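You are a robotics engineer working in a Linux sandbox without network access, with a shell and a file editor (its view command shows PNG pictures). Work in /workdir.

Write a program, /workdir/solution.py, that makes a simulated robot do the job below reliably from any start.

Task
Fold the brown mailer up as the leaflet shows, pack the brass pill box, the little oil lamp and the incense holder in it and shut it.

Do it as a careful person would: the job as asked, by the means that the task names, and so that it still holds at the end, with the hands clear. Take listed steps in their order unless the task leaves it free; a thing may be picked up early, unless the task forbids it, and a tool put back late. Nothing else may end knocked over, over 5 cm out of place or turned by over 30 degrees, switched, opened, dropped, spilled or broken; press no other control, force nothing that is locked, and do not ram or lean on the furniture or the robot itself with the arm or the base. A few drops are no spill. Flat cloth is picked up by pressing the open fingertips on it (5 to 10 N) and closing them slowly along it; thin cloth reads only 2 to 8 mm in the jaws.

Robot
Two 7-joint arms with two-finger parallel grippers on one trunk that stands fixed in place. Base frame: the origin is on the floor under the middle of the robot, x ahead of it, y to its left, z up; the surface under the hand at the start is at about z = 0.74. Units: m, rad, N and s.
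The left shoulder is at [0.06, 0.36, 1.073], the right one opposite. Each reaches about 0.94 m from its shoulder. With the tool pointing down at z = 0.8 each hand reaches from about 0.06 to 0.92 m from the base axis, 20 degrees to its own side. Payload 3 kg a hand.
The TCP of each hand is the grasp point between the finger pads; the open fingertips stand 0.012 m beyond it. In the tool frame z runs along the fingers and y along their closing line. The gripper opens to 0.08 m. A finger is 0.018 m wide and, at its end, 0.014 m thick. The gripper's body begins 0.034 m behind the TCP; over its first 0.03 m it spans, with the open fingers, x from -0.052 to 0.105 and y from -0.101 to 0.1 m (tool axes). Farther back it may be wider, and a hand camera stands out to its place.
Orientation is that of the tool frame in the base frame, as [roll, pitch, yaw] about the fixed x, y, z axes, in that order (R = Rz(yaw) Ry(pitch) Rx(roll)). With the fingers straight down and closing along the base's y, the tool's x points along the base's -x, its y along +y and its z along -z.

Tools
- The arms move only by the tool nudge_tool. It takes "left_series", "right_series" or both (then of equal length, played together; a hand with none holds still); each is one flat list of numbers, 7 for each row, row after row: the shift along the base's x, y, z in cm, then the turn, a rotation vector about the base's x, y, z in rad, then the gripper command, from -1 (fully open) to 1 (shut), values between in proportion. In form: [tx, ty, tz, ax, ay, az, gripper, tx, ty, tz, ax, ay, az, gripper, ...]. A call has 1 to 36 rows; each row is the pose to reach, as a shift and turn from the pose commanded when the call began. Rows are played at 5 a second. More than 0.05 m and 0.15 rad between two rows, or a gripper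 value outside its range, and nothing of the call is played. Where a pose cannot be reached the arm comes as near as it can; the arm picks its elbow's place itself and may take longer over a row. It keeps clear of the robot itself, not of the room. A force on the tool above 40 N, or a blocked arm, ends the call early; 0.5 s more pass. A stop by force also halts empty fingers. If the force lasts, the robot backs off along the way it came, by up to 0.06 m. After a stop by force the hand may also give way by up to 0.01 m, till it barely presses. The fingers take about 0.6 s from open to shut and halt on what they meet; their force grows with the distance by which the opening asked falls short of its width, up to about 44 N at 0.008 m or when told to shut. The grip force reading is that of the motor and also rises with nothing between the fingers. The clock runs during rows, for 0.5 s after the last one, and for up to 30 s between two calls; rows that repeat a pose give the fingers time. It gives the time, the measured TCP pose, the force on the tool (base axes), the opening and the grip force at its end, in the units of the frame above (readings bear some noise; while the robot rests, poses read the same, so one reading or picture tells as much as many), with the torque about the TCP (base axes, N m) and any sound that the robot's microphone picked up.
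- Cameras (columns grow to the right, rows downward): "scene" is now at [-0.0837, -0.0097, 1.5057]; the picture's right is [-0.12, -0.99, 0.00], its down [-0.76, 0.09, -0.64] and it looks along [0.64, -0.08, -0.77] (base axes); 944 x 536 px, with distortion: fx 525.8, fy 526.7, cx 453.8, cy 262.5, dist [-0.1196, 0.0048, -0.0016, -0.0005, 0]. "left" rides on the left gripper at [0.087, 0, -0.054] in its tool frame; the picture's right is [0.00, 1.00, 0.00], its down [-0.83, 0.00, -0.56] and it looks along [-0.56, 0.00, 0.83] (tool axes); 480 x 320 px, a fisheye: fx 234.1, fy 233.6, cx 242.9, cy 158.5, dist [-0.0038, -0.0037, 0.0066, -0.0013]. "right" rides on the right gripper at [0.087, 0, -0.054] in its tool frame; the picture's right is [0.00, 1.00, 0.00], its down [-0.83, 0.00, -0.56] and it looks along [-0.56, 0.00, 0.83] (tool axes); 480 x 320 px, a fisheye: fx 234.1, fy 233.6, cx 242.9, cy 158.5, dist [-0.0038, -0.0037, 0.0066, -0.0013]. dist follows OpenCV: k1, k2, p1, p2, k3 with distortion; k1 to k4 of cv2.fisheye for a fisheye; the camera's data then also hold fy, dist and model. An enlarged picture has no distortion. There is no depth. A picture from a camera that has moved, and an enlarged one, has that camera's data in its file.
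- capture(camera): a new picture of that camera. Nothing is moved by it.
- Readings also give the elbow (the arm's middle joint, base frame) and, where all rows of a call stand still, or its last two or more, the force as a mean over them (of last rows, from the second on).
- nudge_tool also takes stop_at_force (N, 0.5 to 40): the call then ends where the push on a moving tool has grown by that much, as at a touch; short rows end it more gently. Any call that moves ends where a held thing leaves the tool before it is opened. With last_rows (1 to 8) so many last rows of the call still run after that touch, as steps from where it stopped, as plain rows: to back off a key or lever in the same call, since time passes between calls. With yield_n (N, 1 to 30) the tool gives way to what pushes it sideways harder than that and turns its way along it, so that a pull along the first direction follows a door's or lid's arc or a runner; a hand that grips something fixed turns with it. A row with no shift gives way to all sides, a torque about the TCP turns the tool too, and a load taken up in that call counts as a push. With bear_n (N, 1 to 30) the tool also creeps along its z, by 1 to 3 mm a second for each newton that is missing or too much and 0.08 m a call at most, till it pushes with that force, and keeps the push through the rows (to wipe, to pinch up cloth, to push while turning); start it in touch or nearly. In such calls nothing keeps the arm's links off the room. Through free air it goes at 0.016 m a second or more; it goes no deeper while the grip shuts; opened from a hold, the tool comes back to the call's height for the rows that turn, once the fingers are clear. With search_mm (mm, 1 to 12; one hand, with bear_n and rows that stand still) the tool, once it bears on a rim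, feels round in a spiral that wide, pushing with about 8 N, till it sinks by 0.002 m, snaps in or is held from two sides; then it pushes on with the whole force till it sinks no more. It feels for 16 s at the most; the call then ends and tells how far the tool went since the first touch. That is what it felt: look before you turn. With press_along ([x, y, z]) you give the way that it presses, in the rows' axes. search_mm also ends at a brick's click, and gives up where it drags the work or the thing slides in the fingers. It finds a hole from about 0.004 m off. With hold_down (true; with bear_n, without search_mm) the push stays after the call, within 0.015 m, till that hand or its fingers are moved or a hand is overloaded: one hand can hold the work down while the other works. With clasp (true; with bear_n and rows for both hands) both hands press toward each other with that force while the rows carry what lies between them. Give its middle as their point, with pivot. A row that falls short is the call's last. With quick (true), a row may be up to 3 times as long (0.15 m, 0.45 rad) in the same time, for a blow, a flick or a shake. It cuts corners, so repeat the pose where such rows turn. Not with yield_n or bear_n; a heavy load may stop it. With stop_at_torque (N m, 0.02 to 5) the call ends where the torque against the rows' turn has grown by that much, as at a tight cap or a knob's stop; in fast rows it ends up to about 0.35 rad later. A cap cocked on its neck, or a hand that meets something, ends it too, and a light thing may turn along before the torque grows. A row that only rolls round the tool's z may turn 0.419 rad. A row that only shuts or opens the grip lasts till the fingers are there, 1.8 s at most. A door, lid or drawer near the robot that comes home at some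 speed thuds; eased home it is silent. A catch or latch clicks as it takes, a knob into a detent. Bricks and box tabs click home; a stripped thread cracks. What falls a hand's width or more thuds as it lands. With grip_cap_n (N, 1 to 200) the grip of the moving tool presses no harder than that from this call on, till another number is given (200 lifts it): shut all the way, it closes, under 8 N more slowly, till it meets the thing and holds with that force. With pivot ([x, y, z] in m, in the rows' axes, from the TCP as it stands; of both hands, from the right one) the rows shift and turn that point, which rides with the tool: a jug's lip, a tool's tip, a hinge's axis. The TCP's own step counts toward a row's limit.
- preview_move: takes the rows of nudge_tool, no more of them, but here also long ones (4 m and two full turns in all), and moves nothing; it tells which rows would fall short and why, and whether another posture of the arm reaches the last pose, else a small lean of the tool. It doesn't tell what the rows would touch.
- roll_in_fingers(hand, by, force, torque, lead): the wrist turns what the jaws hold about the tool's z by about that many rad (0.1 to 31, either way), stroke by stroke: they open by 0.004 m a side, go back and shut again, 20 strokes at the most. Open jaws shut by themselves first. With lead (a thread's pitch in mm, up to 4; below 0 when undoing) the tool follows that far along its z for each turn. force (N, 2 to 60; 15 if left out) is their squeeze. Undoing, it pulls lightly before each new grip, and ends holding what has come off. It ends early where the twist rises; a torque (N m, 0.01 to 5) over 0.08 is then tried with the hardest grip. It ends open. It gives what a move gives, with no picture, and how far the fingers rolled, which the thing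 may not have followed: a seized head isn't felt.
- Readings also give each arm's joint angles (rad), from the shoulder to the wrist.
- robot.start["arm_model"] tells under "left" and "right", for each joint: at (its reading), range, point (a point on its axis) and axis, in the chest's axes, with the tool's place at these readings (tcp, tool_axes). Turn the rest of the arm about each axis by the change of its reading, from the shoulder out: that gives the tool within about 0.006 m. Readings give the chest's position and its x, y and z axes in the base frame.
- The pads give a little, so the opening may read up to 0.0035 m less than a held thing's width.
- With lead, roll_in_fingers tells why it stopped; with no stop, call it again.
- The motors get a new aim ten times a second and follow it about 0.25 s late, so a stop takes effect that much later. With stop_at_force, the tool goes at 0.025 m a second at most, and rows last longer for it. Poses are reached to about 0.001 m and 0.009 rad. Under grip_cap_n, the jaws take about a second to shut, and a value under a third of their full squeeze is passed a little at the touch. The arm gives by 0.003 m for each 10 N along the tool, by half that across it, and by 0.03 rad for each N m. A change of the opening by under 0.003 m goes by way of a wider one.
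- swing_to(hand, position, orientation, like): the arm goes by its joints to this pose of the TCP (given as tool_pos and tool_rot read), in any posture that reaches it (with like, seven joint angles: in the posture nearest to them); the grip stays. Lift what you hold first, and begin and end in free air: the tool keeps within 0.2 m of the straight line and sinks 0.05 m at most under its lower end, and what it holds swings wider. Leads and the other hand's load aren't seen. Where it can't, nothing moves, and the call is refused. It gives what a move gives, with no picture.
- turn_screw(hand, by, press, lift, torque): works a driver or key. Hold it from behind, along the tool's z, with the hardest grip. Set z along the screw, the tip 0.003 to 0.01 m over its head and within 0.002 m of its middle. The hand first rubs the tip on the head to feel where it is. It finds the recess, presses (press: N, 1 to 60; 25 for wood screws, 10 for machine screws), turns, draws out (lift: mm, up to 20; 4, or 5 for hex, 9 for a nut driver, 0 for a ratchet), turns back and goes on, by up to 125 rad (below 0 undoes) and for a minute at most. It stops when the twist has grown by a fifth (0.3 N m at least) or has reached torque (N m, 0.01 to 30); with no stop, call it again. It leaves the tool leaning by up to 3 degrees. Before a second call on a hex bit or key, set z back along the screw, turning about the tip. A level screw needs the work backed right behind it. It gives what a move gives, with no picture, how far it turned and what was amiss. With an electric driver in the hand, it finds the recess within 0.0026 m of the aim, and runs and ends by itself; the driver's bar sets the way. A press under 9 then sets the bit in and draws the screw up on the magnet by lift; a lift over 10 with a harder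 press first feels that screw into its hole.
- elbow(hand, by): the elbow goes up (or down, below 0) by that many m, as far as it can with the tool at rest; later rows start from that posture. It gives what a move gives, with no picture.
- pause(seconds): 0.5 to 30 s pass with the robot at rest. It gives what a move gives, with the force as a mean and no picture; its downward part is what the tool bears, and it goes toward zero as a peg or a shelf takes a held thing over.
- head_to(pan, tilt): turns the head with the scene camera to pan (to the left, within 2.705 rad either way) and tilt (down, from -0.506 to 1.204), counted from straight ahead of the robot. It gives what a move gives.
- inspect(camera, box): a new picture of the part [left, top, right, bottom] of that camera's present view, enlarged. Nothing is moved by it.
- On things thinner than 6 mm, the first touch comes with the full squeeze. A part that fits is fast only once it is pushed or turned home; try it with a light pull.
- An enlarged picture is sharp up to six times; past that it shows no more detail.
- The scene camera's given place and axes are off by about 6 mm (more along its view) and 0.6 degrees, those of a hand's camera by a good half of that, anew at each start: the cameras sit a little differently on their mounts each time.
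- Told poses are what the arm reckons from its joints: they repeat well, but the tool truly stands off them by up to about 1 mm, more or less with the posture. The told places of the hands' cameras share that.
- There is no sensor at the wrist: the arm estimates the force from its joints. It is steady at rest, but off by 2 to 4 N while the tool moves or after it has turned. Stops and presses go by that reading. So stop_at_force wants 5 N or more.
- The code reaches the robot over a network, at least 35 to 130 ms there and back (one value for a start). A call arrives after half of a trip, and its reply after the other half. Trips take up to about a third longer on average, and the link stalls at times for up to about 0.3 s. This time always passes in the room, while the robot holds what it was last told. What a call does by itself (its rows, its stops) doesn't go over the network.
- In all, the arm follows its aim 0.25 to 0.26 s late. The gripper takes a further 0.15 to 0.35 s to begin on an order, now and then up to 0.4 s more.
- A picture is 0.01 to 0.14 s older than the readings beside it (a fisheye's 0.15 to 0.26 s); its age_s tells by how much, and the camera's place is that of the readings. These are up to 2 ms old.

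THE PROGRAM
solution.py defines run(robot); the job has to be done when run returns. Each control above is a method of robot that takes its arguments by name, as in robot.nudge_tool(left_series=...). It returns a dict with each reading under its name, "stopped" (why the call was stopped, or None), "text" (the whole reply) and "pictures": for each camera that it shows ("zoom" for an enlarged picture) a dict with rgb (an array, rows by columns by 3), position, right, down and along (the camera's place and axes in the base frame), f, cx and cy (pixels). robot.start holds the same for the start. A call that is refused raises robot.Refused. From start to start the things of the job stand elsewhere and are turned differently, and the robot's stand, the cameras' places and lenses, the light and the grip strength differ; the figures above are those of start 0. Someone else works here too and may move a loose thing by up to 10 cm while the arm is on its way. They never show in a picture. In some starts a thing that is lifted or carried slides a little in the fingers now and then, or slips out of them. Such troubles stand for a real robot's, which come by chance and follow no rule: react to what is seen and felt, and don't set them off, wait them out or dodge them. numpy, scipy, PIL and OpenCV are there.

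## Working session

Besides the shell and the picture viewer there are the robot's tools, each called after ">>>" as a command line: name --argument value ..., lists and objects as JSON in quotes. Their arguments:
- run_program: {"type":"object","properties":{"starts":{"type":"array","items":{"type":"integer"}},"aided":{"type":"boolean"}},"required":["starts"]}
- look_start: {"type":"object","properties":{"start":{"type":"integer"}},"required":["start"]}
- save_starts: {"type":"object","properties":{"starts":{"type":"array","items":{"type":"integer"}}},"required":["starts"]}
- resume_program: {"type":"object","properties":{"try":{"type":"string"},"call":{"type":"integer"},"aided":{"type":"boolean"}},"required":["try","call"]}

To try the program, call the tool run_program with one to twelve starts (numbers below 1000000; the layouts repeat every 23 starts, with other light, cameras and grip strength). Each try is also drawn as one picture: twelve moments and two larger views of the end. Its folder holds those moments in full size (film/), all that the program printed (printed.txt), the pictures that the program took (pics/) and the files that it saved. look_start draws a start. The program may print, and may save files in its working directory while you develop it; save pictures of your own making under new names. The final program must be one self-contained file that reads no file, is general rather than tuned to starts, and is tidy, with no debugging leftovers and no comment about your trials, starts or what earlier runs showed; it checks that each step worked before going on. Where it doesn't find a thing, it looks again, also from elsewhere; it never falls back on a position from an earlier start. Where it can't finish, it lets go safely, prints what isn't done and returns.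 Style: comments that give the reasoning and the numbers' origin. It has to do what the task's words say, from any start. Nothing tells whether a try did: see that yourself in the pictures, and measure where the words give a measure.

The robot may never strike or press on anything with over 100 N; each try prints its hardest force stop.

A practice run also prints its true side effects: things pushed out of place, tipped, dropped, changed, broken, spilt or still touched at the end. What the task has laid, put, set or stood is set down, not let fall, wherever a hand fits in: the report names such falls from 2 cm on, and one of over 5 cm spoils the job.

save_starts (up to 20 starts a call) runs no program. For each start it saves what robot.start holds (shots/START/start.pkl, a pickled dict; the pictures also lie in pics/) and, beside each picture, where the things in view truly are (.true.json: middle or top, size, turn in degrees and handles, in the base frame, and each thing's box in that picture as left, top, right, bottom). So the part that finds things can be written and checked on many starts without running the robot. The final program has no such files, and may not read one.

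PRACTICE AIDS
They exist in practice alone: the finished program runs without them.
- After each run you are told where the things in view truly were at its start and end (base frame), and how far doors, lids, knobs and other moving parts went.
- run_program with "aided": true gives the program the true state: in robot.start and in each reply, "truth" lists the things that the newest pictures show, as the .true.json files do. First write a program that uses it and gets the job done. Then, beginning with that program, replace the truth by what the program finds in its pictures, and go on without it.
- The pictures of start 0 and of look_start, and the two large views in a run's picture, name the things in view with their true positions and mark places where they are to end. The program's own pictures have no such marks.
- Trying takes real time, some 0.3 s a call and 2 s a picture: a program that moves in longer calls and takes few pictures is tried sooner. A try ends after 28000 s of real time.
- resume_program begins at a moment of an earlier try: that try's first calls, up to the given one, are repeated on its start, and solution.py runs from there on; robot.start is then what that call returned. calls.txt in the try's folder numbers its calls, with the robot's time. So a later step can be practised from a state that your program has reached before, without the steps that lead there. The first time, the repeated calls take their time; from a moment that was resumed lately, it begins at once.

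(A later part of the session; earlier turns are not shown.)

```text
truly, parts that move: brown mailer left lid wing turns from 90 (shut) to 0 (open) degrees: 0 at the start, 0 to 156.9 on the way, 92.8 at the end; brown mailer left back ear turns from 90 (shut) to 0 (open) degrees: 0 at the start, -1.6 to 127.5 on the way, 89.5 at the end; brown mailer left inner wall turns from 90 (shut) to 0 (open) degrees: 0 at the start, 0 to 118.9 on the way, 93.3 at the end; brown mailer left wall top turns from 90 (shut) to 0 (open) degrees: 0 at the start, -0.5 to 99.1 on the way, 86 at the end; brown mailer left outer wall turns from 90 (shut) to 0 (open) degrees: -0 at the start, -0 to 90.4 on the way, 89.6 at the end; brown mailer right inner wall turns from 90 (shut) to 0 (open) degrees: 0 at the start, 0 to 111.6 on the way, 91.1 at the end; brown mailer right front ear turns from 90 (shut) to 0 (open) degrees: -0 at the start, -25.4 to 139 on the way, 89.5 at the end; brown mailer right wall top turns from 90 (shut) to 0 (open) degrees: 0 at the start, -0.1 to 99.4 on the way, 88.3 at the end
done

start 4: the program ran to its end; ended at 782 s after 282 calls; force stops 0; side effects: none; picture: runs/055_start4/film.png
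truly, at the start (base frame, m): brown mailer middle [0.561, 0.033, 0.741], turned -77.0 degrees; brass pill box middle [0.478, 0.372, 0.751], turned 30.0 degrees; brown mailer inside top [0.565, 0.034, 0.743], turned -77.0 degrees; little oil lamp middle [0.476, -0.382, 0.75], turned -171.0 degrees; incense holder middle [0.552, -0.402, 0.751], turned -13.0 degrees; brown mailer left lid wing middle [0.707, 0.179, 0.741], turned to 0.0 degrees (shut 90.0, open 0.0); brown mailer left back ear middle [0.619, 0.169, 0.741], turned to 0.0 degrees (shut 90.0, open 0.0); brown mailer right inner wall middle [0.605, -0.161, 0.741], turned to 0.0 degrees (shut 90.0, open 0.0); brown mailer left outer wall middle [0.532, 0.16, 0.741], turned to -0.0 degrees (shut 90.0, open 0.0); brown mailer left wall top middle [0.524, 0.194, 0.741], turned to 0.0 degrees (shut 90.0, open 0.0); brown mailer lid middle [0.731, 0.071, 0.741], turned to -0.0 degrees (shut 90.0, open 0.0); brown mailer back wall middle [0.647, 0.052, 0.741], turned to -0.0 degrees (shut 90.0, open 0.0); brown mailer left inner wall middle [0.517, 0.227, 0.741], turned to 0.0 degrees (shut 90.0, open 0.0); brown mailer right wall top middle [0.597, -0.128, 0.741], turned to 0.0 degrees (shut 90.0, open 0.0); brown mailer right front ear middle [0.503, -0.103, 0.741], turned to -0.0 degrees (shut 90.0, open 0.0); brown mailer tuck flap middle [0.812, 0.09, 0.741], turned to -0.0 degrees (shut 90.0, open 0.0)
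truly, at the end (base frame, m): brown mailer left wall top middle [0.493, 0.097, 0.805], turned to 87.2 degrees (shut 90.0, open 0.0); brown mailer left lid wing middle [0.494, 0.087, 0.779], turned to 93.5 degrees (shut 90.0, open 0.0); brown mailer left outer wall middle [0.493, 0.1, 0.773], turned to 89.6 degrees (shut 90.0, open 0.0); brown mailer left inner wall middle [0.493, 0.093, 0.774], turned to 92.1 degrees (shut 90.0, open 0.0); brown mailer lid middle [0.495, 0.001, 0.802], turned to 91.3 degrees (shut 90.0, open 0.0); brown mailer back wall middle [0.55, 0.002, 0.773], turned to 91.1 degrees (shut 90.0, open 0.0); brown mailer tuck flap middle [0.44, 0.001, 0.772], turned to 88.3 degrees (shut 90.0, open 0.0); brown mailer front wall middle [0.437, 0.001, 0.773], turned to 89.2 degrees (shut 90.0, open 0.0); brown mailer right wall top middle [0.495, -0.094, 0.805], turned to 83.6 degrees (shut 90.0, open 0.0); brown mailer right inner wall middle [0.495, -0.09, 0.774], turned to 95.7 degrees (shut 90.0, open 0.0); brown mailer right outer wall middle [0.495, -0.097, 0.773], turned to 89.6 degrees (shut 90.0, open 0.0); lantern column middle [0.612, -0.83, 0.8], turned -90.0 degrees; lantern column middle [0.612, -0.88, 0.8], turned -90.0 degrees
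truly, parts that move: brown mailer left lid wing turns from 90 (shut) to 0 (open) degrees: 0 at the start, 0 to 158 on the way, 93.5 at the end; brown mailer left back ear turns from 90 (shut) to 0 (open) degrees: 0 at the start, -1.4 to 128.7 on the way, 89.5 at the end; brown mailer right inner wall turns from 90 (shut) to 0 (open) degrees: 0 at the start, 0 to 112 on the way, 95.7 at the end; brown mailer left outer wall turns from 90 (shut) to 0 (open) degrees: -0 at the start, -0 to 90.4 on the way, 89.6 at the end; brown mailer left wall top turns from 90 (shut) to 0 (open) degrees: 0 at the start, -0.6 to 98.8 on the way, 87.2 at the end; brown mailer lid turns from 90 (shut) to 0 (open) degrees: -0 at the start, -1 to 91.3 on the way, 91.3 at the end; brown mailer back wall turns from 90 (shut) to 0 (open) degrees: -0 at the start, -0 to 93.2 on the way, 91.1 at the end; brown mailer left inner wall turns from 90 (shut) to 0 (open) degrees: 0 at the start, 0 to 119 on the way, 92.1 at the end
done

start 5: the program ran to its end; ended at 789 s after 286 calls; force stops 0; side effects: none; picture: runs/055_start5/film.png
truly, at the start (base frame, m): brown mailer middle [0.578, 0.006, 0.741], turned -107.0 degrees; brass pill box middle [0.595, 0.326, 0.751], turned 152.0 degrees; brown mailer inside top [0.582, 0.004, 0.743], turned -107.0 degrees; little oil lamp middle [0.689, -0.304, 0.75], turned -96.0 degrees; incense holder middle [0.512, -0.33, 0.751], turned 86.0 degrees; brown mailer left outer wall middle [0.616, 0.13, 0.741], turned to -0.0 degrees (shut 90.0, open 0.0); brown mailer left wall top middle [0.626, 0.163, 0.741], turned to 0.0 degrees (shut 90.0, open 0.0); brown mailer left front ear middle [0.53, 0.146, 0.741], turned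 to -0.0 degrees (shut 90.0, open 0.0); brown mailer right inner wall middle [0.519, -0.185, 0.741], turned to 0.0 degrees (shut 90.0, open 0.0); brown mailer left inner wall middle [0.636, 0.196, 0.741], turned to 0.0 degrees (shut 90.0, open 0.0); brown mailer right wall top middle [0.529, -0.152, 0.741], turned to 0.0 degrees (shut 90.0, open 0.0); brown mailer right back ear middle [0.625, -0.134, 0.741], turned to 0.0 degrees (shut 90.0, open 0.0); brown mailer right outer wall middle [0.54, -0.119, 0.741], turned to -0.0 degrees (shut 90.0, open 0.0); brown mailer left back ear middle [0.696, 0.095, 0.741], turned to 0.0 degrees (shut 90.0, open 0.0); brown mailer front wall middle [0.494, 0.031, 0.741], turned to 0.0 degrees (shut 90.0, open 0.0); brown mailer right lid wing middle [0.713, -0.151, 0.741], turned to 0.0 degrees (shut 90.0, open 0.0)
truly, at the end (base frame, m): brown mailer left wall top middle [0.536, 0.099, 0.805], turned to 86.2 degrees (shut 90.0, open 0.0); brown mailer left lid wing middle [0.536, 0.09, 0.779], turned to 93.3 degrees (shut 90.0, open 0.0); brown mailer left outer wall middle [0.536, 0.103, 0.773], turned to 89.6 degrees (shut 90.0, open 0.0); brown mailer left inner wall middle [0.536, 0.095, 0.774], turned to 93.1 degrees (shut 90.0, open 0.0); brown mailer lid middle [0.532, 0.004, 0.802], turned to 91.2 degrees (shut 90.0, open 0.0); brown mailer back wall middle [0.588, 0.002, 0.773], turned to 91.2 degrees (shut 90.0, open 0.0); brown mailer tuck flap middle [0.478, 0.006, 0.772], turned to 88.4 degrees (shut 90.0, open 0.0); brown mailer front wall middle [0.474, 0.006, 0.773], turned to 87.8 degrees (shut 90.0, open 0.0); brown mailer right wall top middle [0.528, -0.091, 0.805], turned to 88.7 degrees (shut 90.0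, open 0.0); brown mailer right inner wall middle [0.528, -0.087, 0.774], turned to 90.6 degrees (shut 90.0, open 0.0); brown mailer right outer wall middle [0.528, -0.094, 0.773], turned to 89.6 degrees (shut 90.0, open 0.0); lantern column middle [0.662, -0.83, 0.8], turned -90.0 degrees
truly, parts that move: brown mailer left outer wall turns from 90 (shut) to 0 (open) degrees: -0 at the start, -0.2 to 90.4 on the way, 89.6 at the end; brown mailer left wall top turns from 90 (shut) to 0 (open) degrees: 0 at the start, -0.4 to 99.2 on the way, 86.2 at the end; brown mailer left front ear turns from 90 (shut) to 0 (open) degrees: -0 at the start, -26.6 to 136.1 on the way, 89.5 at the end; brown mailer right inner wall turns from 90 (shut) to 0 (open) degrees: 0 at the start, -0.1 to 111.4 on the way, 90.6 at the end; brown mailer left inner wall turns from 90 (shut) to 0 (open) degrees: 0 at the start, 0 to 119 on the way, 93.1 at the end; brown mailer right wall top turns from 90 (shut) to 0 (open) degrees: 0 at the start, 0 to 97.6 on the way, 88.7 at the end; brown mailer right back ear turns from 90 (shut) to 0 (open) degrees: 0 at the start, -1.7 to 129.3 on the way, 89.5 at the end; brown mailer right outer wall turns from 90 (shut) to 0 (open) degrees: -0 at the start, -0 to 90.4 on the way, 89.6 at the end
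done

start 6: the program ran to its end; ended at 792 s after 286 calls; force stops 0; side effects: none; picture: runs/055_start6/film.png
truly, at the start (base frame, m): brown mailer middle [0.553, -0.176, 0.741], turned -94.0 degrees; brass pill box middle [0.574, 0.16, 0.751], turned 135.0 degrees; brown mailer inside top [0.557, -0.176, 0.743], turned -94.0 degrees; little oil lamp middle [0.762, -0.383, 0.75], turned 9.0 degrees; incense holder middle [0.615, -0.424, 0.751], turned 95.0 degrees; brown mailer right front ear middle [0.457, -0.289, 0.741], turned to -0.0 degrees (shut 90.0, open 0.0); brown mailer right wall top middle [0.54, -0.34, 0.741], turned to 0.0 degrees (shut 90.0, open 0.0); brown mailer right inner wall middle [0.537, -0.375, 0.741], turned to 0.0 degrees (shut 90.0, open 0.0); brown mailer right outer wall middle [0.543, -0.306, 0.741], turned to -0.0 degrees (shut 90.0, open 0.0); brown mailer front wall middle [0.465, -0.169, 0.741], turned to 0.0 degrees (shut 90.0, open 0.0); brown mailer right back ear middle [0.63, -0.302, 0.741], turned to 0.0 degrees (shut 90.0, open 0.0); brown mailer left inner wall middle [0.568, 0.022, 0.741], turned to 0.0 degrees (shut 90.0, open 0.0); brown mailer left wall top middle [0.566, -0.012, 0.741], turned to 0.0 degrees (shut 90.0, open 0.0); brown mailer left outer wall middle [0.563, -0.046, 0.741], turned to -0.0 degrees (shut 90.0, open 0.0); brown mailer left back ear middle [0.648, -0.063, 0.741], turned to 0.0 degrees (shut 90.0, open 0.0); brown mailer back wall middle [0.641, -0.183, 0.741], turned to -0.0 degrees (shut 90.0, open 0.0)
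truly, at the end (base frame, m): brown mailer left wall top middle [0.488, 0.099, 0.805], turned to 89.1 degrees (shut 90.0, open 0.0); brown mailer left lid wing middle [0.488, 0.089, 0.779], turned to 93.3 degrees (shut 90.0, open 0.0); brown mailer left outer wall middle [0.488, 0.102, 0.773], turned to 89.6 degrees (shut 90.0, open 0.0); brown mailer left inner wall middle [0.488, 0.095, 0.774], turned to 90.3 degrees (shut 90.0, open 0.0); brown mailer lid middle [0.482, 0.004, 0.802], turned to 91.2 degrees (shut 90.0, open 0.0); brown mailer back wall middle [0.537, 0.0, 0.773], turned to 91.2 degrees (shut 90.0, open 0.0); brown mailer front wall middle [0.424, 0.008, 0.773], turned to 89.1 degrees (shut 90.0, open 0.0); brown mailer right wall top middle [0.475, -0.091, 0.805], turned to 85.9 degrees (shut 90.0, open 0.0); brown mailer right inner wall middle [0.475, -0.087, 0.774], turned to 93.5 degrees (shut 90.0, open 0.0); brown mailer right outer wall middle [0.474, -0.095, 0.773], turned to 89.6 degrees (shut 90.0, open 0.0)
truly, parts that move: brown mailer right front ear turns from 90 (shut) to 0 (open) degrees: -0 at the start, -26.8 to 139.7 on the way, 89.5 at the end; brown mailer right wall top turns from 90 (shut) to 0 (open) degrees: 0 at the start, 0 to 99 on the way, 85.9 at the end; brown mailer right inner wall turns from 90 (shut) to 0 (open) degrees: 0 at the start, 0 to 111.1 on the way, 93.5 at the end; brown mailer right outer wall turns from 90 (shut) to 0 (open) degrees: -0 at the start, -0 to 90.4 on the way, 89.6 at the end; brown mailer front wall turns from 90 (shut) to 0 (open) degrees: 0 at the start, 0 to 146.1 on the way, 89.1 at the end; brown mailer right back ear turns from 90 (shut) to 0 (open) degrees: 0 at the start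, -1.3 to 129.2 on the way, 89.5 at the end; brown mailer left inner wall turns from 90 (shut) to 0 (open) degrees: 0 at the start, 0 to 113.3 on the way, 90.3 at the end; brown mailer left wall top turns from 90 (shut) to 0 (open) degrees: 0 at the start, -0.6 to 99.4 on the way, 89.1 at the end
done

start 7: the program ran to its end; ended at 630 s after 257 calls; force stops 0; side effects: none; picture: runs/055_start7/film.png
truly, at the start (base frame, m): brown mailer middle [0.472, -0.102, 0.741], turned -98.0 degrees; brass pill box middle [0.478, 0.19, 0.751], turned 78.0 degrees; brown mailer inside top [0.476, -0.103, 0.743], turned -98.0 degrees; little oil lamp middle [0.499, -0.505, 0.75], turned -98.0 degrees; incense holder middle [0.653, -0.318, 0.751], turned 59.0 degrees; brown mailer left outer wall middle [0.49, 0.026, 0.741], turned to -0.0 degrees (shut 90.0, open 0.0); brown mailer left back ear middle [0.575, 0.004, 0.741], turned to 0.0 degrees (shut 90.0, open 0.0); brown mailer left wall top middle [0.495, 0.061, 0.741], turned to 0.0 degrees (shut 90.0, open 0.0); brown mailer left inner wall middle [0.5, 0.095, 0.741], turned to 0.0 degrees (shut 90.0, open 0.0); brown mailer left front ear middle [0.403, 0.029, 0.741], turned to -0.0 degrees (shut 90.0, open 0.0); brown mailer back wall middle [0.559, -0.115, 0.741], turned to -0.0 degrees (shut 90.0, open 0.0); brown mailer left lid wing middle [0.66, -0.018, 0.741], turned to 0.0 degrees (shut 90.0, open 0.0); brown mailer front wall middle [0.385, -0.09, 0.741], turned to 0.0 degrees (shut 90.0, open 0.0); brown mailer lid middle [0.645, -0.127, 0.741], turned to -0.0 degrees (shut 90.0, open 0.0); brown mailer right inner wall middle [0.444, -0.3, 0.741], turned to 0.0 degrees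 (shut 90.0, open 0.0); brown mailer right wall top middle [0.449, -0.266, 0.741], turned to 0.0 degrees (shut 90.0, open 0.0)
truly, at the end (base frame, m): brown mailer middle [0.45, 0.001, 0.741], turned -94.0 degrees; brass pill box middle [0.512, 0.33, 0.751], turned 78.0 degrees; brown mailer inside top [0.454, 0.001, 0.743], turned -94.0 degrees; little oil lamp middle [0.458, -0.035, 0.753], turned -97.0 degrees; incense holder middle [0.433, 0.004, 0.754], turned 58.0 degrees; brown mailer right lid wing middle [0.495, -0.112, 0.86], turned to 4.4 degrees (shut 90.0, open 0.0); brown mailer left lid wing middle [0.511, 0.107, 0.86], turned to 1.1 degrees (shut 90.0, open 0.0); brown mailer left wall top middle [0.456, 0.096, 0.805], turned to 89.0 degrees (shut 90.0, open 0.0); brown mailer right wall top middle [0.443, -0.094, 0.805], turned to 88.4 degrees (shut 90.0, open 0.0)
truly, parts that move: brown mailer left outer wall turns from 90 (shut) to 0 (open) degrees: -0 at the start, -0 to 90.4 on the way, 89.6 at the end; brown mailer left back ear turns from 90 (shut) to 0 (open) degrees: 0 at the start, -1.8 to 128.5 on the way, 89.5 at the end; brown mailer left wall top turns from 90 (shut) to 0 (open) degrees: 0 at the start, -0.6 to 99 on the way, 89 at the end; brown mailer left inner wall turns from 90 (shut) to 0 (open) degrees: 0 at the start, 0 to 114.2 on the way, 90.3 at the end; brown mailer left front ear turns from 90 (shut) to 0 (open) degrees: -0 at the start, -27.9 to 136 on the way, 89.5 at the end; brown mailer back wall turns from 90 (shut) to 0 (open) degrees: -0 at the start, -0 to 93.7 on the way, 90.5 at the end; brown mailer left lid wing turns from 90 (shut) to 0 (open) degrees: 0 at the start, 0 to 1.3 on the way, 1.1 at the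 end; brown mailer front wall turns from 90 (shut) to 0 (open) degrees: 0 at the start, 0 to 146.8 on the way, 89.8 at the end
FAILED packing not all things are found and packed

start 8: the program ran to its end; ended at 860 s after 310 calls; force stops 0; side effects: none; picture: runs/055_start8/film.png
truly, at the start (base frame, m): brown mailer middle [0.518, -0.027, 0.741], turned -94.0 degrees; brass pill box middle [0.621, 0.305, 0.751], turned 2.0 degrees; brown mailer inside top [0.522, -0.027, 0.743], turned -94.0 degrees; little oil lamp middle [0.819, -0.299, 0.75], turned 127.0 degrees; incense holder middle [0.709, -0.226, 0.751], turned 120.0 degrees; brown mailer right inner wall middle [0.505, -0.225, 0.741], turned to 0.0 degrees (shut 90.0, open 0.0); brown mailer right wall top middle [0.507, -0.191, 0.741], turned to 0.0 degrees (shut 90.0, open 0.0); brown mailer right outer wall middle [0.51, -0.156, 0.741], turned to -0.0 degrees (shut 90.0, open 0.0); brown mailer right front ear middle [0.424, -0.141, 0.741], turned to -0.0 degrees (shut 90.0, open 0.0); brown mailer right back ear middle [0.597, -0.152, 0.741], turned to 0.0 degrees (shut 90.0, open 0.0); brown mailer left inner wall middle [0.531, 0.172, 0.741], turned to 0.0 degrees (shut 90.0, open 0.0); brown mailer left wall top middle [0.529, 0.138, 0.741], turned to 0.0 degrees (shut 90.0, open 0.0); brown mailer left outer wall middle [0.527, 0.103, 0.741], turned to -0.0 degrees (shut 90.0, open 0.0); brown mailer right lid wing middle [0.685, -0.148, 0.741], turned to 0.0 degrees (shut 90.0, open 0.0); brown mailer front wall middle [0.431, -0.021, 0.741], turned to 0.0 degrees (shut 90.0, open 0.0); brown mailer left front ear middle [0.44, 0.099, 0.741], turned to -0.0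 degrees (shut 90.0, open 0.0)
truly, at the end (base frame, m): brown mailer left wall top middle [0.48, 0.102, 0.805], turned to 89.2 degrees (shut 90.0, open 0.0); brown mailer left lid wing middle [0.479, 0.092, 0.779], turned to 94.2 degrees (shut 90.0, open 0.0); brown mailer left outer wall middle [0.481, 0.105, 0.773], turned to 89.6 degrees (shut 90.0, open 0.0); brown mailer left inner wall middle [0.479, 0.098, 0.774], turned to 90.2 degrees (shut 90.0, open 0.0); brown mailer lid middle [0.459, 0.009, 0.802], turned to 91.2 degrees (shut 90.0, open 0.0); brown mailer back wall middle [0.513, -0.004, 0.773], turned to 91.2 degrees (shut 90.0, open 0.0); brown mailer front wall middle [0.403, 0.021, 0.773], turned to 89.1 degrees (shut 90.0, open 0.0); brown mailer right wall top middle [0.438, -0.084, 0.805], turned to 89.0 degrees (shut 90.0, open 0.0); brown mailer right lid wing middle [0.441, -0.075, 0.779], turned to 92.2 degrees (shut 90.0, open 0.0); brown mailer right inner wall middle [0.439, -0.08, 0.774], turned to 90.3 degrees (shut 90.0, open 0.0); brown mailer right outer wall middle [0.437, -0.087, 0.773], turned to 89.6 degrees (shut 90.0, open 0.0); lantern column middle [0.612, -0.83, 0.8], turned -90.0 degrees; lantern column middle [0.612, -0.88, 0.8], turned -90.0 degrees
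truly, parts that move: brown mailer right inner wall turns from 90 (shut) to 0 (open) degrees: 0 at the start, 0 to 110.8 on the way, 90.3 at the end; brown mailer right wall top turns from 90 (shut) to 0 (open) degrees: 0 at the start, -0.1 to 99.3 on the way, 89 at the end; brown mailer right outer wall turns from 90 (shut) to 0 (open) degrees: -0 at the start, -0 to 90.4 on the way, 89.6 at the end; brown mailer right front ear turns from 90 (shut) to 0 (open) degrees: -0 at the start, -23.4 to 141.3 on the way, 89.5 at the end; brown mailer right back ear turns from 90 (shut) to 0 (open) degrees: 0 at the start, -1.8 to 129.9 on the way, 89.5 at the end; brown mailer left inner wall turns from 90 (shut) to 0 (open) degrees: 0 at the start, 0 to 115.6 on the way, 90.2 at the end; brown mailer left wall top turns from 90 (shut) to 0 (open) degrees: 0 at the start, -0.5 to 99 on the way, 89.2 at the end; brown mailer left outer wall turns from 90 (shut) to 0 (open) degrees: -0 at the start, -0 to 90.4 on the way, 89.6 at the end
FAILED shutting the lid it springs back or is missed

start 10: the program ran to its end; ended at 795 s after 287 calls; force stops 0; side effects: none; picture: runs/055_start10/film.png
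truly, at the start (base frame, m): brown mailer middle [0.489, 0.057, 0.741], turned -95.0 degrees; brass pill box middle [0.589, 0.342, 0.751], turned -9.0 degrees; brown mailer inside top [0.493, 0.057, 0.743], turned -95.0 degrees; little oil lamp middle [0.454, -0.278, 0.75], turned 154.0 degrees; incense holder middle [0.388, -0.138, 0.751], turned -106.0 degrees; brown mailer left inner wall middle [0.507, 0.255, 0.741], turned to 0.0 degrees (shut 90.0, open 0.0); brown mailer left wall top middle [0.504, 0.221, 0.741], turned to 0.0 degrees (shut 90.0, open 0.0); brown mailer left outer wall middle [0.501, 0.187, 0.741], turned to -0.0 degrees (shut 90.0, open 0.0); brown mailer right inner wall middle [0.471, -0.141, 0.741], turned to 0.0 degrees (shut 90.0, open 0.0); brown mailer right back ear middle [0.564, -0.07, 0.741], turned to 0.0 degrees (shut 90.0, open 0.0); brown mailer right lid wing middle [0.653, -0.069, 0.741], turned to 0.0 degrees (shut 90.0, open 0.0); brown mailer left back ear middle [0.586, 0.169, 0.741], turned to 0.0 degrees (shut 90.0, open 0.0); brown mailer right wall top middle [0.474, -0.107, 0.741], turned to 0.0 degrees (shut 90.0, open 0.0); brown mailer left front ear middle [0.413, 0.184, 0.741], turned to -0.0 degrees (shut 90.0, open 0.0); brown mailer right outer wall middle [0.477, -0.072, 0.741], turned to -0.0 degrees (shut 90.0, open 0.0); brown mailer left lid wing middle [0.673, 0.151, 0.741], turned to 0.0 degrees (shut 90.0, open 0.0)
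truly, at the end (base frame, m): brown mailer inside top [0.427, 0.01, 0.743], turned -98.0 degrees; brown mailer left wall top middle [0.436, 0.105, 0.805], turned to 88.7 degrees (shut 90.0, open 0.0); brown mailer left lid wing middle [0.436, 0.096, 0.779], turned to 92.5 degrees (shut 90.0, open 0.0); brown mailer left outer wall middle [0.436, 0.108, 0.773], turned to 89.6 degrees (shut 90.0, open 0.0); brown mailer left inner wall middle [0.435, 0.101, 0.774], turned to 90.6 degrees (shut 90.0, open 0.0); brown mailer lid middle [0.423, 0.011, 0.802], turned to 91.3 degrees (shut 90.0, open 0.0); brown mailer back wall middle [0.478, 0.003, 0.773], turned to 91.2 degrees (shut 90.0, open 0.0); brown mailer front wall middle [0.366, 0.019, 0.773], turned to 89.0 degrees (shut 90.0, open 0.0); brown mailer right wall top middle [0.41, -0.083, 0.805], turned to 87.6 degrees (shut 90.0, open 0.0); lantern column middle [0.562, -0.78, 0.8], turned -90.0 degrees; brown mailer right inner wall middle [0.41, -0.08, 0.774], turned to 91.8 degrees (shut 90.0, open 0.0); brown mailer right outer wall middle [0.409, -0.087, 0.773], turned to 89.6 degrees (shut 90.0, open 0.0); lantern column middle [0.562, -0.83, 0.8], turned -90.0 degrees; lantern column middle [0.562, -0.88, 0.8], turned -90.0 degrees; pierced brass panel middle [0.698, -0.803, 0.799], turned -30.0 degrees
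truly, parts that move: brown mailer left inner wall turns from 90 (shut) to 0 (open) degrees: 0 at the start, 0 to 117.2 on the way, 90.6 at the end; brown mailer left wall top turns from 90 (shut) to 0 (open) degrees: 0 at the start, -0.7 to 98.9 on the way, 88.7 at the end; brown mailer left outer wall turns from 90 (shut) to 0 (open) degrees: -0 at the start, -0 to 90.4 on the way, 89.6 at the end; brown mailer right inner wall turns from 90 (shut) to 0 (open) degrees: 0 at the start, 0 to 111.2 on the way, 91.8 at the end; brown mailer right back ear turns from 90 (shut) to 0 (open) degrees: 0 at the start, -1.9 to 130.3 on the way, 89.5 at the end; brown mailer right lid wing turns from 90 (shut) to 0 (open) degrees: 0 at the start, 0 to 157.3 on the way, 92.9 at the end; brown mailer left back ear turns from 90 (shut) to 0 (open) degrees: 0 at the start, -1.9 to 128.2 on the way, 89.5 at the end; brown mailer right wall top turns from 90 (shut) to 0 (open) degrees: 0 at the start, 0 to 98.5 on the way, 87.6 at the end
done

start 11: the program ran to its end; ended at 779 s after 280 calls; force stops 0; side effects: none; picture: runs/055_start11/film.png
truly, at the start (base frame, m): brown mailer middle [0.549, 0.103, 0.741], turned -117.0 degrees; brass pill box middle [0.667, 0.399, 0.751], turned 68.0 degrees; brown mailer inside top [0.552, 0.102, 0.743], turned -117.0 degrees; little oil lamp middle [0.545, -0.181, 0.75], turned 33.0 degrees; incense holder middle [0.624, -0.218, 0.751], turned 51.0 degrees; brown mailer left front ear middle [0.525, 0.249, 0.741], turned to -0.0 degrees (shut 90.0, open 0.0); brown mailer left outer wall middle [0.607, 0.219, 0.741], turned to -0.0 degrees (shut 90.0, open 0.0); brown mailer left wall top middle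 [0.623, 0.251, 0.741], turned to 0.0 degrees (shut 90.0, open 0.0); brown mailer left inner wall middle [0.638, 0.281, 0.741], turned to 0.0 degrees (shut 90.0, open 0.0); brown mailer right inner wall middle [0.459, -0.075, 0.741], turned to 0.0 degrees (shut 90.0, open 0.0); brown mailer left back ear middle [0.68, 0.172, 0.741], turned to 0.0 degrees (shut 90.0, open 0.0); brown mailer front wall middle [0.47, 0.143, 0.741], turned to 0.0 degrees (shut 90.0, open 0.0); brown mailer right wall top middle [0.475, -0.044, 0.741], turned to 0.0 degrees (shut 90.0, open 0.0); brown mailer right back ear middle [0.572, -0.043, 0.741], turned to 0.0 degrees (shut 90.0, open 0.0); brown mailer right outer wall middle [0.49, -0.013, 0.741], turned to -0.0 degrees (shut 90.0, open 0.0); brown mailer back wall middle [0.627, 0.064, 0.741], turned to -0.0 degrees (shut 90.0, open 0.0)
truly, at the end (base frame, m): brown mailer left wall top middle [0.491, 0.099, 0.805], turned to 87.6 degrees (shut 90.0, open 0.0); brown mailer left lid wing middle [0.491, 0.089, 0.779], turned to 92.9 degrees (shut 90.0, open 0.0); brown mailer left outer wall middle [0.491, 0.102, 0.773], turned to 89.6 degrees (shut 90.0, open 0.0); brown mailer left inner wall middle [0.49, 0.095, 0.774], turned to 91.8 degrees (shut 90.0, open 0.0); brown mailer lid middle [0.483, 0.004, 0.802], turned to 91.3 degrees (shut 90.0, open 0.0); brown mailer back wall middle [0.538, -0.001, 0.773], turned to 91.1 degrees (shut 90.0, open 0.0); brown mailer front wall middle [0.426, 0.009, 0.773], turned to 89.2 degrees (shut 90.0, open 0.0); lantern column middle [0.612, -0.73, 0.8], turned -90.0 degrees; brown mailer right wall top middle [0.474, -0.091, 0.805], turned to 84.6 degrees (shut 90.0, open 0.0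); brown mailer right inner wall middle [0.474, -0.087, 0.774], turned to 94.7 degrees (shut 90.0, open 0.0); brown mailer right outer wall middle [0.474, -0.094, 0.773], turned to 89.6 degrees (shut 90.0, open 0.0); lantern column middle [0.612, -0.78, 0.8], turned -90.0 degrees; lantern column middle [0.612, -0.83, 0.8], turned -90.0 degrees; pierced brass panel middle [0.748, -0.753, 0.799], turned -30.0 degrees; lantern column middle [0.612, -0.88, 0.8], turned -90.0 degrees; column board middle [0.612, -0.855, 0.754], turned -90.0 degrees
truly, parts that move: brown mailer left front ear turns from 90 (shut) to 0 (open) degrees: -0 at the start, -26.6 to 136.6 on the way, 89.5 at the end; brown mailer left outer wall turns from 90 (shut) to 0 (open) degrees: -0 at the start, -0 to 90.4 on the way, 89.6 at the end; brown mailer left wall top turns from 90 (shut) to 0 (open) degrees: 0 at the start, -0.5 to 98.8 on the way, 87.6 at the end; brown mailer left inner wall turns from 90 (shut) to 0 (open) degrees: 0 at the start, 0 to 112.3 on the way, 91.8 at the end; brown mailer right inner wall turns from 90 (shut) to 0 (open) degrees: 0 at the start, 0 to 110.5 on the way, 94.7 at the end; brown mailer left back ear turns from 90 (shut) to 0 (open) degrees: 0 at the start, -1.2 to 127.3 on the way, 89.5 at the end; brown mailer front wall turns from 90 (shut) to 0 (open) degrees: 0 at the start, 0 to 146 on the way, 89.2 at the end; brown mailer right wall top turns from 90 (shut) to 0 (open) degrees: 0 at the start, 0 to 99.3 on the way, 84.6 at the end
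done

start 18: the program ran to its end; ended at 828 s after 290 calls; force stops 0; side effects: none; picture: runs/055_start18/film.png
truly, at the start (base frame, m): brown mailer middle [0.55, -0.016, 0.741], turned -105.0 degrees; brass pill box middle [0.651, 0.501, 0.751], turned 171.0 degrees; brown mailer inside top [0.554, -0.018, 0.743], turned -105.0 degrees; little oil lamp middle [0.795, -0.253, 0.75], turned -24.0 degrees; incense holder middle [0.504, -0.34, 0.751], turned 165.0 degrees; brown mailer left inner wall middle [0.601, 0.176, 0.741], turned to 0.0 degrees (shut 90.0, open 0.0); brown mailer left wall top middle [0.592, 0.143, 0.741], turned to 0.0 degrees (shut 90.0, open 0.0); brown mailer left outer wall middle [0.583, 0.109, 0.741], turned to -0.0 degrees (shut 90.0, open 0.0); brown mailer left front ear middle [0.497, 0.122, 0.741], turned to -0.0 degrees (shut 90.0, open 0.0); brown mailer right inner wall middle [0.499, -0.209, 0.741], turned to 0.0 degrees (shut 90.0, open 0.0); brown mailer right wall top middle [0.507, -0.176, 0.741], turned to 0.0 degrees (shut 90.0, open 0.0); brown mailer left back ear middle [0.664, 0.077, 0.741], turned to 0.0 degrees (shut 90.0, open 0.0); brown mailer right outer wall middle [0.516, -0.142, 0.741], turned to -0.0 degrees (shut 90.0, open 0.0); brown mailer right back ear middle [0.603, -0.155, 0.741], turned to 0.0 degrees (shut 90.0, open 0.0); brown mailer right front ear middle [0.435, -0.11, 0.741], turned to -0.0 degrees (shut 90.0, open 0.0); brown mailer right lid wing middle [0.69, -0.168, 0.741], turned to 0.0 degrees (shut 90.0, open 0.0)
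truly, at the end (base frame, m): brown mailer left wall top middle [0.496, 0.099, 0.805], turned to 89.0 degrees (shut 90.0, open 0.0); brown mailer left lid wing middle [0.496, 0.089, 0.779], turned to 93.3 degrees (shut 90.0, open 0.0); brown mailer left outer wall middle [0.496, 0.102, 0.773], turned to 89.6 degrees (shut 90.0, open 0.0); brown mailer left inner wall middle [0.496, 0.095, 0.774], turned to 90.3 degrees (shut 90.0, open 0.0); brown mailer lid middle [0.486, 0.004, 0.802], turned to 91.2 degrees (shut 90.0, open 0.0); brown mailer back wall middle [0.541, -0.002, 0.773], turned to 91.2 degrees (shut 90.0, open 0.0); brown mailer front wall middle [0.429, 0.01, 0.773], turned to 89.1 degrees (shut 90.0, open 0.0); lantern column middle [0.612, -0.73, 0.8], turned -90.0 degrees; brown mailer right wall top middle [0.476, -0.091, 0.805], turned to 86.8 degrees (shut 90.0, open 0.0); brown mailer right inner wall middle [0.476, -0.087, 0.774], turned to 92.5 degrees (shut 90.0, open 0.0); brown mailer right outer wall middle [0.475, -0.094, 0.773], turned to 89.6 degrees (shut 90.0, open 0.0); lantern column middle [0.612, -0.78, 0.8], turned -90.0 degrees; lantern column middle [0.612, -0.83, 0.8], turned -90.0 degrees; pierced brass panel middle [0.748, -0.753, 0.799], turned -30.0 degrees; lantern column middle [0.612, -0.88, 0.8], turned -90.0 degrees; column board middle [0.612, -0.855, 0.754], turned -90.0 degrees
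truly, parts that move: brown mailer left inner wall turns from 90 (shut) to 0 (open) degrees: 0 at the start, 0 to 112.6 on the way, 90.3 at the end; brown mailer left wall top turns from 90 (shut) to 0 (open) degrees: 0 at the start, -0.6 to 99.2 on the way, 89 at the end; brown mailer left outer wall turns from 90 (shut) to 0 (open) degrees: -0 at the start, -0 to 90.4 on the way, 89.6 at the end; brown mailer left front ear turns from 90 (shut) to 0 (open) degrees: -0 at the start, -27.6 to 138.8 on the way, 89.5 at the end; brown mailer right inner wall turns from 90 (shut) to 0 (open) degrees: 0 at the start, 0 to 111.1 on the way, 92.5 at the end; brown mailer right wall top turns from 90 (shut) to 0 (open) degrees: 0 at the start, 0 to 99.1 on the way, 86.8 at the end; brown mailer left back ear turns from 90 (shut) to 0 (open) degrees: 0 at the start, -1.4 to 127.2 on the way, 89.5 at the end; brown mailer right outer wall turns from 90 (shut) to 0 (open) degrees: -0 at the start, -0.2 to 90.4 on the way, 89.6 at the end
FAILED shutting the lid it springs back or is missed

start 21: the program ran to its end; ended at 830 s after 289 calls; force stops 0; side effects: none; picture: runs/055_start21/film.png
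truly, at the start (base frame, m): brown mailer middle [0.596, -0.064, 0.741], turned -66.0 degrees; brass pill box middle [0.777, 0.247, 0.751], turned -5.0 degrees; brown mailer inside top [0.599, -0.063, 0.743], turned -66.0 degrees; little oil lamp middle [0.757, -0.176, 0.75], turned -39.0 degrees; incense holder middle [0.841, -0.16, 0.751], turned -106.0 degrees; brown mailer left inner wall middle [0.516, 0.118, 0.741], turned to 0.0 degrees (shut 90.0, open 0.0); brown mailer left wall top middle [0.53, 0.087, 0.741], turned to 0.0 degrees (shut 90.0, open 0.0); brown mailer left back ear middle [0.627, 0.08, 0.741], turned to 0.0 degrees (shut 90.0, open 0.0); brown mailer left outer wall middle [0.544, 0.055, 0.741], turned to -0.0 degrees (shut 90.0, open 0.0); brown mailer left lid wing middle [0.712, 0.106, 0.741], turned to 0.0 degrees (shut 90.0, open 0.0); brown mailer left front ear middle [0.468, 0.011, 0.741], turned to -0.0 degrees (shut 90.0, open 0.0); brown mailer back wall middle [0.677, -0.029, 0.741], turned to -0.0 degrees (shut 90.0, open 0.0); brown mailer lid middle [0.756, 0.005, 0.741], turned to -0.0 degrees (shut 90.0, open 0.0); brown mailer right front ear middle [0.564, -0.209, 0.741], turned to -0.0 degrees (shut 90.0, open 0.0); brown mailer right inner wall middle [0.675, -0.247, 0.741], turned to 0.0 degrees (shut 90.0, open 0.0); brown mailer right wall top middle [0.662, -0.216, 0.741], turned to 0.0 degrees (shut 90.0, open 0.0)
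truly, at the end (base frame, m): brown mailer middle [0.505, 0.007, 0.741], turned -100.0 degrees; brown mailer left wall top middle [0.522, 0.101, 0.805], turned to 89.0 degrees (shut 90.0, open 0.0); brown mailer left lid wing middle [0.521, 0.092, 0.779], turned to 90.7 degrees (shut 90.0, open 0.0); brown mailer left outer wall middle [0.523, 0.104, 0.773], turned to 89.6 degrees (shut 90.0, open 0.0); brown mailer left inner wall middle [0.521, 0.097, 0.774], turned to 90.3 degrees (shut 90.0, open 0.0); brown mailer lid middle [0.505, 0.007, 0.802], turned to 91.2 degrees (shut 90.0, open 0.0); brown mailer back wall middle [0.56, -0.003, 0.773], turned to 91.2 degrees (shut 90.0, open 0.0); brown mailer front wall middle [0.449, 0.017, 0.773], turned to 89.0 degrees (shut 90.0, open 0.0); brown mailer right wall top middle [0.488, -0.086, 0.805], turned to 82.8 degrees (shut 90.0, open 0.0); brown mailer right inner wall middle [0.488, -0.083, 0.774], turned to 96.5 degrees (shut 90.0, open 0.0); brown mailer right outer wall middle [0.487, -0.09, 0.773], turned to 89.6 degrees (shut 90.0, open 0.0); lantern column middle [0.662, -0.78, 0.8], turned -90.0 degrees; lantern column middle [0.662, -0.83, 0.8], turned -90.0 degrees
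truly, parts that move: brown mailer left inner wall turns from 90 (shut) to 0 (open) degrees: 0 at the start, 0 to 119 on the way, 90.3 at the end; brown mailer left wall top turns from 90 (shut) to 0 (open) degrees: 0 at the start, -0.5 to 99.3 on the way, 89 at the end; brown mailer left back ear turns from 90 (shut) to 0 (open) degrees: 0 at the start, -2.1 to 127.4 on the way, 89.5 at the end; brown mailer left outer wall turns from 90 (shut) to 0 (open) degrees: -0 at the start, -0 to 90.4 on the way, 89.6 at the end; brown mailer left lid wing turns from 90 (shut) to 0 (open) degrees: 0 at the start, 0 to 153.9 on the way, 90.7 at the end; brown mailer left front ear turns from 90 (shut) to 0 (open) degrees: -0 at the start, -25 to 135.8 on the way, 89.5 at the end; brown mailer back wall turns from 90 (shut) to 0 (open) degrees: -0 at the start, -0 to 94.5 on the way, 91.2 at the end; brown mailer lid turns from 90 (shut) to 0 (open) degrees: -0 at the start, -0 to 91.2 on the way, 91.2 at the end
done
```

```bash
cd /workdir; ls runs/055_start1; cat runs/055_start1/log.txt | cut -c1-220; echo; grep -h "!!\|trying" runs/055_start*/log.txt | cut -c1-200; for s in 2; do sed -n '/== the ears/,$p' runs/055_start$s/log.txt | grep -v "^fe\|^be" | cut -c1-200; done; echo; sed -n '/== packing/,$p' runs/055_start7/log.txt | cut -c1-160 | head -40
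```

```text
calls.txt
film
film.png
log.txt
pics
printed.txt
solution.py
== lining up the blank #0
seen 0.615,0.036,-11.3 share 0.05 err 97.7,169.2,1.7 #3 q [0.1, -0.5, -0.2, -0.2]
seen 0.508,-0.119,-12.7 share 0.77 err -8.8,13.8,0.3 #3 q [0.1, -0.5, -0.2, -0.2]
exam pill box True [0.739, 0.129] cam [-3.8, -2.8] err [-0.7, -1.9]
gripped pill box | l F0,-1,3 w44 r F0,1,0 w80 | box 12,-12 y0  #10
seen 0.508,-0.119,-12.7 share 0.78 err -8.8,13.8,0.3 #17 q [-0.2, -0.2, -0.2, -0.2]
seen 0.510,-0.137,-13.3 share 0.37 err -7.4,-3.9,-0.3 #19 q [0.3, 0.3, 0.0, 0.1]
!! #23 nudge_tool stopped in row 3 (right hand): the force on the tool passed its limit at 40 N (the readings are from after the stop); the commanded pose is now the measured one []
FAILED lining up the blank stopped in row 3 (right hand): the force on the tool passed its limit at 40 N (the readings are from after the stop); the commanded pose is now the measured one #23 ['line_up:744', 'slide_to:73
failed | l F-1,0,-1 w0 r F-2,1,5 w0 | box 7,5 y0  #23

!! #23 nudge_tool stopped in row 3 (right hand): the force on the tool passed its limit at 40 N (the readings are from after the stop); the commanded pose is now the measured one []
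!! #208 nudge_tool stopped in row 7 (right hand): the held thing left the tool; the commanded pose is now the measured one []
trying again: stopped in row 7 (right hand): the held thing left the tool; the commanded pose is now the measured one
!! #226 nudge_tool None ["right hand out of reach, approached as far as the arm can: row 7 (row 7: the arm would meet the robot's body; short by 0.013 m and 0.0 rad)"]
trying again: a pose is out of reach
!! #268 nudge_tool stopped in row 13 (left hand): the held thing left the tool; the commanded pose is now the measured one []
trying again: stopped in row 13 (left hand): the held thing left the tool; the commanded pose is now the measured one
!! #191 nudge_tool stopped in row 13 (left hand): the force on the tool passed its limit at 40 N (the readings are from after the stop); the commanded pose is now the measured one []
!! #277 nudge_tool stopped in row 8 (left hand): the held thing left the tool; the commanded pose is now the measured one []
trying again: stopped in row 8 (left hand): the held thing left the tool; the commanded pose is now the measured one
== the ears #107
seen 0.495,0.002,-0.3 share 0.90 err -0.6,0.7,-0.3 back wall=77 left back ear=76 right back ear=78 #133 q [-2.6, 2.1, 1.6, -2.0]
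from left {'left front ear': 80, 'right front ear': -12} | l F0,0,-1 w80 r F0,0,0 w80 | box 1,-1 y0  bw=75 fw=86 lid=0 #135
seen 0.495,0.001,-0.9 share 0.86 err -0.8,0.1,-0.9 back wall=69 left back ear=76 right back ear=78 #161 q [-2.6, 2.1, 0.3, -0.8]
from left {'left front ear': 80, 'right front ear': -12} | l F1,0,-1 w80 r F0,0,0 w80 | box 1,0 y1  fw=86 #163
seen 0.495,0.002,-1.3 share 0.85 err -0.4,0.7,-0.3 back wall=70 left back ear=76 right back ear=78 #189 q [-2.6, 2.1, 0.1, -0.6]
from left {'left front ear': 80, 'right front ear': -12} | l F0,-2,-2 w80 r F0,1,0 w80 | box 0,-1 y0  fw=86 #191
FAILED the ears it springs back or is missed #191 ['attempt:1066']
failed | l F0,-2,-2 w80 r F0,1,0 w80 | box 0,-1 y0  #191

== packing #183
exam oil lamp True [0.499, -0.511] cam [-0.4, 1.6] err [0.4, -5.7]
seen 0.450,0.002,-4.8 share 0.98 err -0.2,1.2,-0.8 lid=3 #189 q [-2.4, 1.9, 0.7, -1.2]
exam incense holder True [0.652, -0.344] cam [0.1, -3.3] err [-0.7, 0.3]
gripped incense holder | l F0,1,1 w80 r F1,0,0 w39 | box 0,-1 y1  #196
down | l F1,2,1 w80 r F1,-1,-1 w39 | box 0,-1 y1  #200
seen 0.450,0.002,-4.7 share 0.98 err -0.0,0.7,-0.7 lid=3 #205 q [-2.4, 1.9, 0.9, -1.4]
exam oil lamp True [0.499, -0.51] cam [-0.4, 0.8] err [0.5, -5.1]
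gripped oil lamp | l F1,1,0 w80 r F-1,-2,2 w41 | box 0,-1 y1  #212
down | l F-1,0,0 w80 r F-1,-2,1 w41 | box 0,-1 y1  #216
seen 0.450,0.002,-4.7 share 0.98 err -0.1,1.4,-0.7 lid=3 #221 q [-2.4, 1.9, 2.0, -2.4]
seen 0.450,0.002,-4.7 share 0.98 err -0.0,1.4,-0.7 lid=3 #225 q [-2.4, 1.9, 2.0, -2.3]
seen 0.450,0.003,-4.7 share 0.98 err -0.1,1.7,-0.7 lid=3 #229 q [-2.4, 1.9, 2.0, -2.3]
seen 0.450,0.002,-4.7 share 0.98 err 0.0,0.8,-0.7 lid=3 #233 q [-2.4, 1.9, 2.0, -2.3]
seen 0.450,0.002,-4.8 share 0.98 err -0.1,1.1,-0.8 lid=3 #237 q [-2.4, 1.9, 2.0, -2.3]
seen 0.450,0.002,-4.8 share 0.98 err -0.0,1.1,-0.8 lid=3 #241 q [-2.4, 1.9, 2.0, -2.3]
seen 0.450,0.002,-4.7 share 0.98 err -0.2,0.8,-0.7 lid=3 #245 q [-2.4, 1.9, 2.0, -2.3]
seen 0.450,0.002,-4.7 share 0.98 err -0.1,0.7,-0.7 lid=3 #249 q [-2.4, 1.9, 2.0, -2.3]
seen 0.450,0.002,-4.7 share 0.97 err -0.1,1.2,-0.7 lid=3 #253 q [-2.4, 1.9, 1.9, -2.3]
seen 0.450,0.002,-4.8 share 0.97 err -0.1,1.3,-0.8 lid=3 #257 q [-2.4, 1.9, 1.9, -2.3]
FAILED packing not all things are found and packed #257 []
failed | l F0,0,0 w80 r F-1,-1,2 w80 | box 0,-1 y1  #257
```

```bash
cd /workdir; grep -l "!!" runs/055_start*/log.txt; for s in 3 4 5 6 8 10 11 18 21; do echo "-- $s"; grep -B1 -A2 "!!" runs/055_start$s/log.txt | cut -c1-150; grep "from left {'lid" runs/055_start$s/log.txt | cut -c1-30 | tr '\n' ' '; done; ls runs/055_start7/pics | tail -8; ls runs/055_start2/pics | tail -4; cat dev/mont.py
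```

```text
runs/055_start1/log.txt
runs/055_start10/log.txt
runs/055_start21/log.txt
runs/055_start3/log.txt
-- 3
pinch | l F-2,1,5 w9 r F-3,-2,-3 w0 | box 0,0 y-1  liw=119 lwt=61 lid=7 #190
!! #191 nudge_tool stopped in row 13 (left hand): the force on the tool passed its limit at 40 N (the readings are from after the stop); the commanded
grip 7 | l F0,-1,-1 w9 r F-3,-1,-4 w0 | box 0,-2 y-1 t1 fw=88 liw=100 lwt=81 heard: click, click #191
grip 5 | l F-4,2,21 w10 r F-3,-1,-3 w0 | box 0,-1 y-1  liw=93 lwt=87 #192
--
44/102 | l F-2,-1,4 w44 r F0,1,5 w0 | box 2,0 y0  lid=45 tf=97 #276
!! #277 nudge_tool stopped in row 8 (left hand): the held thing left the tool; the commanded pose is now the measured one []
trying again: stopped in row 8 (left hand): the held thing left the tool; the commanded pose is now the measured one
seen 0.538,0.004,2.4 share 0.74 err 0.9,0.1,0.4 #282 q [0.4, -0.9, 0.8, -1.3]
from left {'lid': 30} | l F0,- from left {'lid': 90} | l F0,- -- 4
from left {'lid': 90} | l F0,- -- 5
from left {'lid': 90} | l F2,- -- 6
from left {'lid': 90} | l F-1, -- 8
from left {'lid': 78} | l F-2, from left {'lid': 78} | l F0,0 from left {'lid': 78} | l F-2, -- 10
gripped oil lamp | l F0,0,2 w80 r F0,1,1 w41 | box 1,-1 y1  #206
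!! #208 nudge_tool stopped in row 7 (right hand): the held thing left the tool; the commanded pose is now the measured one []
trying again: stopped in row 7 (right hand): the held thing left the tool; the commanded pose is now the measured one
seen 0.434,0.008,-6.1 share 0.98 err -0.9,1.4,-1.1 lid=2 #212 q [-0.3, -0.1, 0.9, -1.3]
--
down | l F-1,1,1 w80 r F1,1,-2 w41 | box 1,-1 y1  #223
!! #226 nudge_tool None ["right hand out of reach, approached as far as the arm can: row 7 (row 7: the arm would meet the robot's body; short by 0.013
trying again: a pose is out of reach
seen 0.434,0.009,-6.1 share 0.98 err -0.8,1.5,-1.1 lid=2 #230 q [-0.3, -0.1, 0.9, -1.4]
from left {'lid': 90} | l F0,- -- 11
from left {'lid': 90} | l F-1, -- 18
from left {'lid': 78} | l F0,1 from left {'lid': 78} | l F0,1 from left {'lid': 78} | l F0,2 -- 21
51/121 | l F-2,3,8 w43 r F1,-3,5 w0 | box 4,-2 y-1  lid=51 tf=116 #267
!! #268 nudge_tool stopped in row 13 (left hand): the held thing left the tool; the commanded pose is now the measured one []
trying again: stopped in row 13 (left hand): the held thing left the tool; the commanded pose is now the measured one
seen 0.513,0.004,-11.3 share 0.55 err 12.8,-2.4,-0.3 #273 q [-1.0, 0.6, 0.8, -1.3]
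from left {'lid': 54} | l F3,3 from left {'lid': 90} | l F2,3 291_right.json
291_right.png
293_scene.json
293_scene.png
295_right.json
295_right.png
297_scene.json
297_scene.png
229_scene.json
229_scene.png
231_left.json
231_left.png
import sys,glob,cv2,numpy as np
# mont.py run [cols] [width] [filter...]  -> pics/m.png
run=glob.glob(f'/workdir/runs/{sys.argv[1]}*')[0]; cols=int(sys.argv[2]) if len(sys.argv)>2 else 3; W=int(sys.argv[3]) if len(sys.argv)>3 else 600
flt=sys.argv[4:]
fs=sorted(glob.glob(run+'/pics/*.png'))
if flt==['film']: fs=sorted(glob.glob(run+'/film/*.png'))
elif flt: fs=[f for f in fs if any(x in f.split('/')[-1] for x in flt)]
else: fs=[f for f in fs if '/000_' not in f]
H=int(W*536/944); ims=[]
for f in fs:
    im=cv2.imread(f); s=min(W/im.shape[1],H/im.shape[0]); im=cv2.resize(im,None,fx=s,fy=s,interpolation=cv2.INTER_AREA if s<1 else cv2.INTER_CUBIC)
    c=np.zeros((H,W,3),np.uint8); c[:im.shape[0],:im.shape[1]]=im[:H,:W]
    cv2.putText(c,f.split('/')[-1][:-4],(4,16),0,0.55,(0,255,255),2); ims.append(c)
while len(ims)%cols: ims.append(np.zeros((H,W,3),np.uint8))
cv2.imwrite('/workdir/pics/m.png',np.vstack([np.hstack(ims[i:i+cols]) for i in range(0,len(ims),cols)])); print(len(fs))
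```

```bash
cd /workdir; python - <<'E'
import cv2, numpy as np, glob
fs=['runs/055_start7/pics/297_scene.png','runs/055_start7/pics/295_right.png','runs/055_start2/pics/231_left.png',sorted(glob.glob('runs/055_start8/pics/*left.png'))[-1]]
ims=[]
for f in fs:
    im=cv2.imread(f); s=min(700/im.shape[1],440/im.shape[0]); im=cv2.resize(im,None,fx=s,fy=s,interpolation=cv2.INTER_CUBIC); c=np.zeros((440,700,3),np.uint8); c[:im.shape[0],:im.shape[1]]=im[:440,:700]; ims.append(c)
cv2.imwrite('pics/m.png',np.vstack([np.hstack(ims[:2]),np.hstack(ims[2:])]))
E
```

```text
(no output)
```

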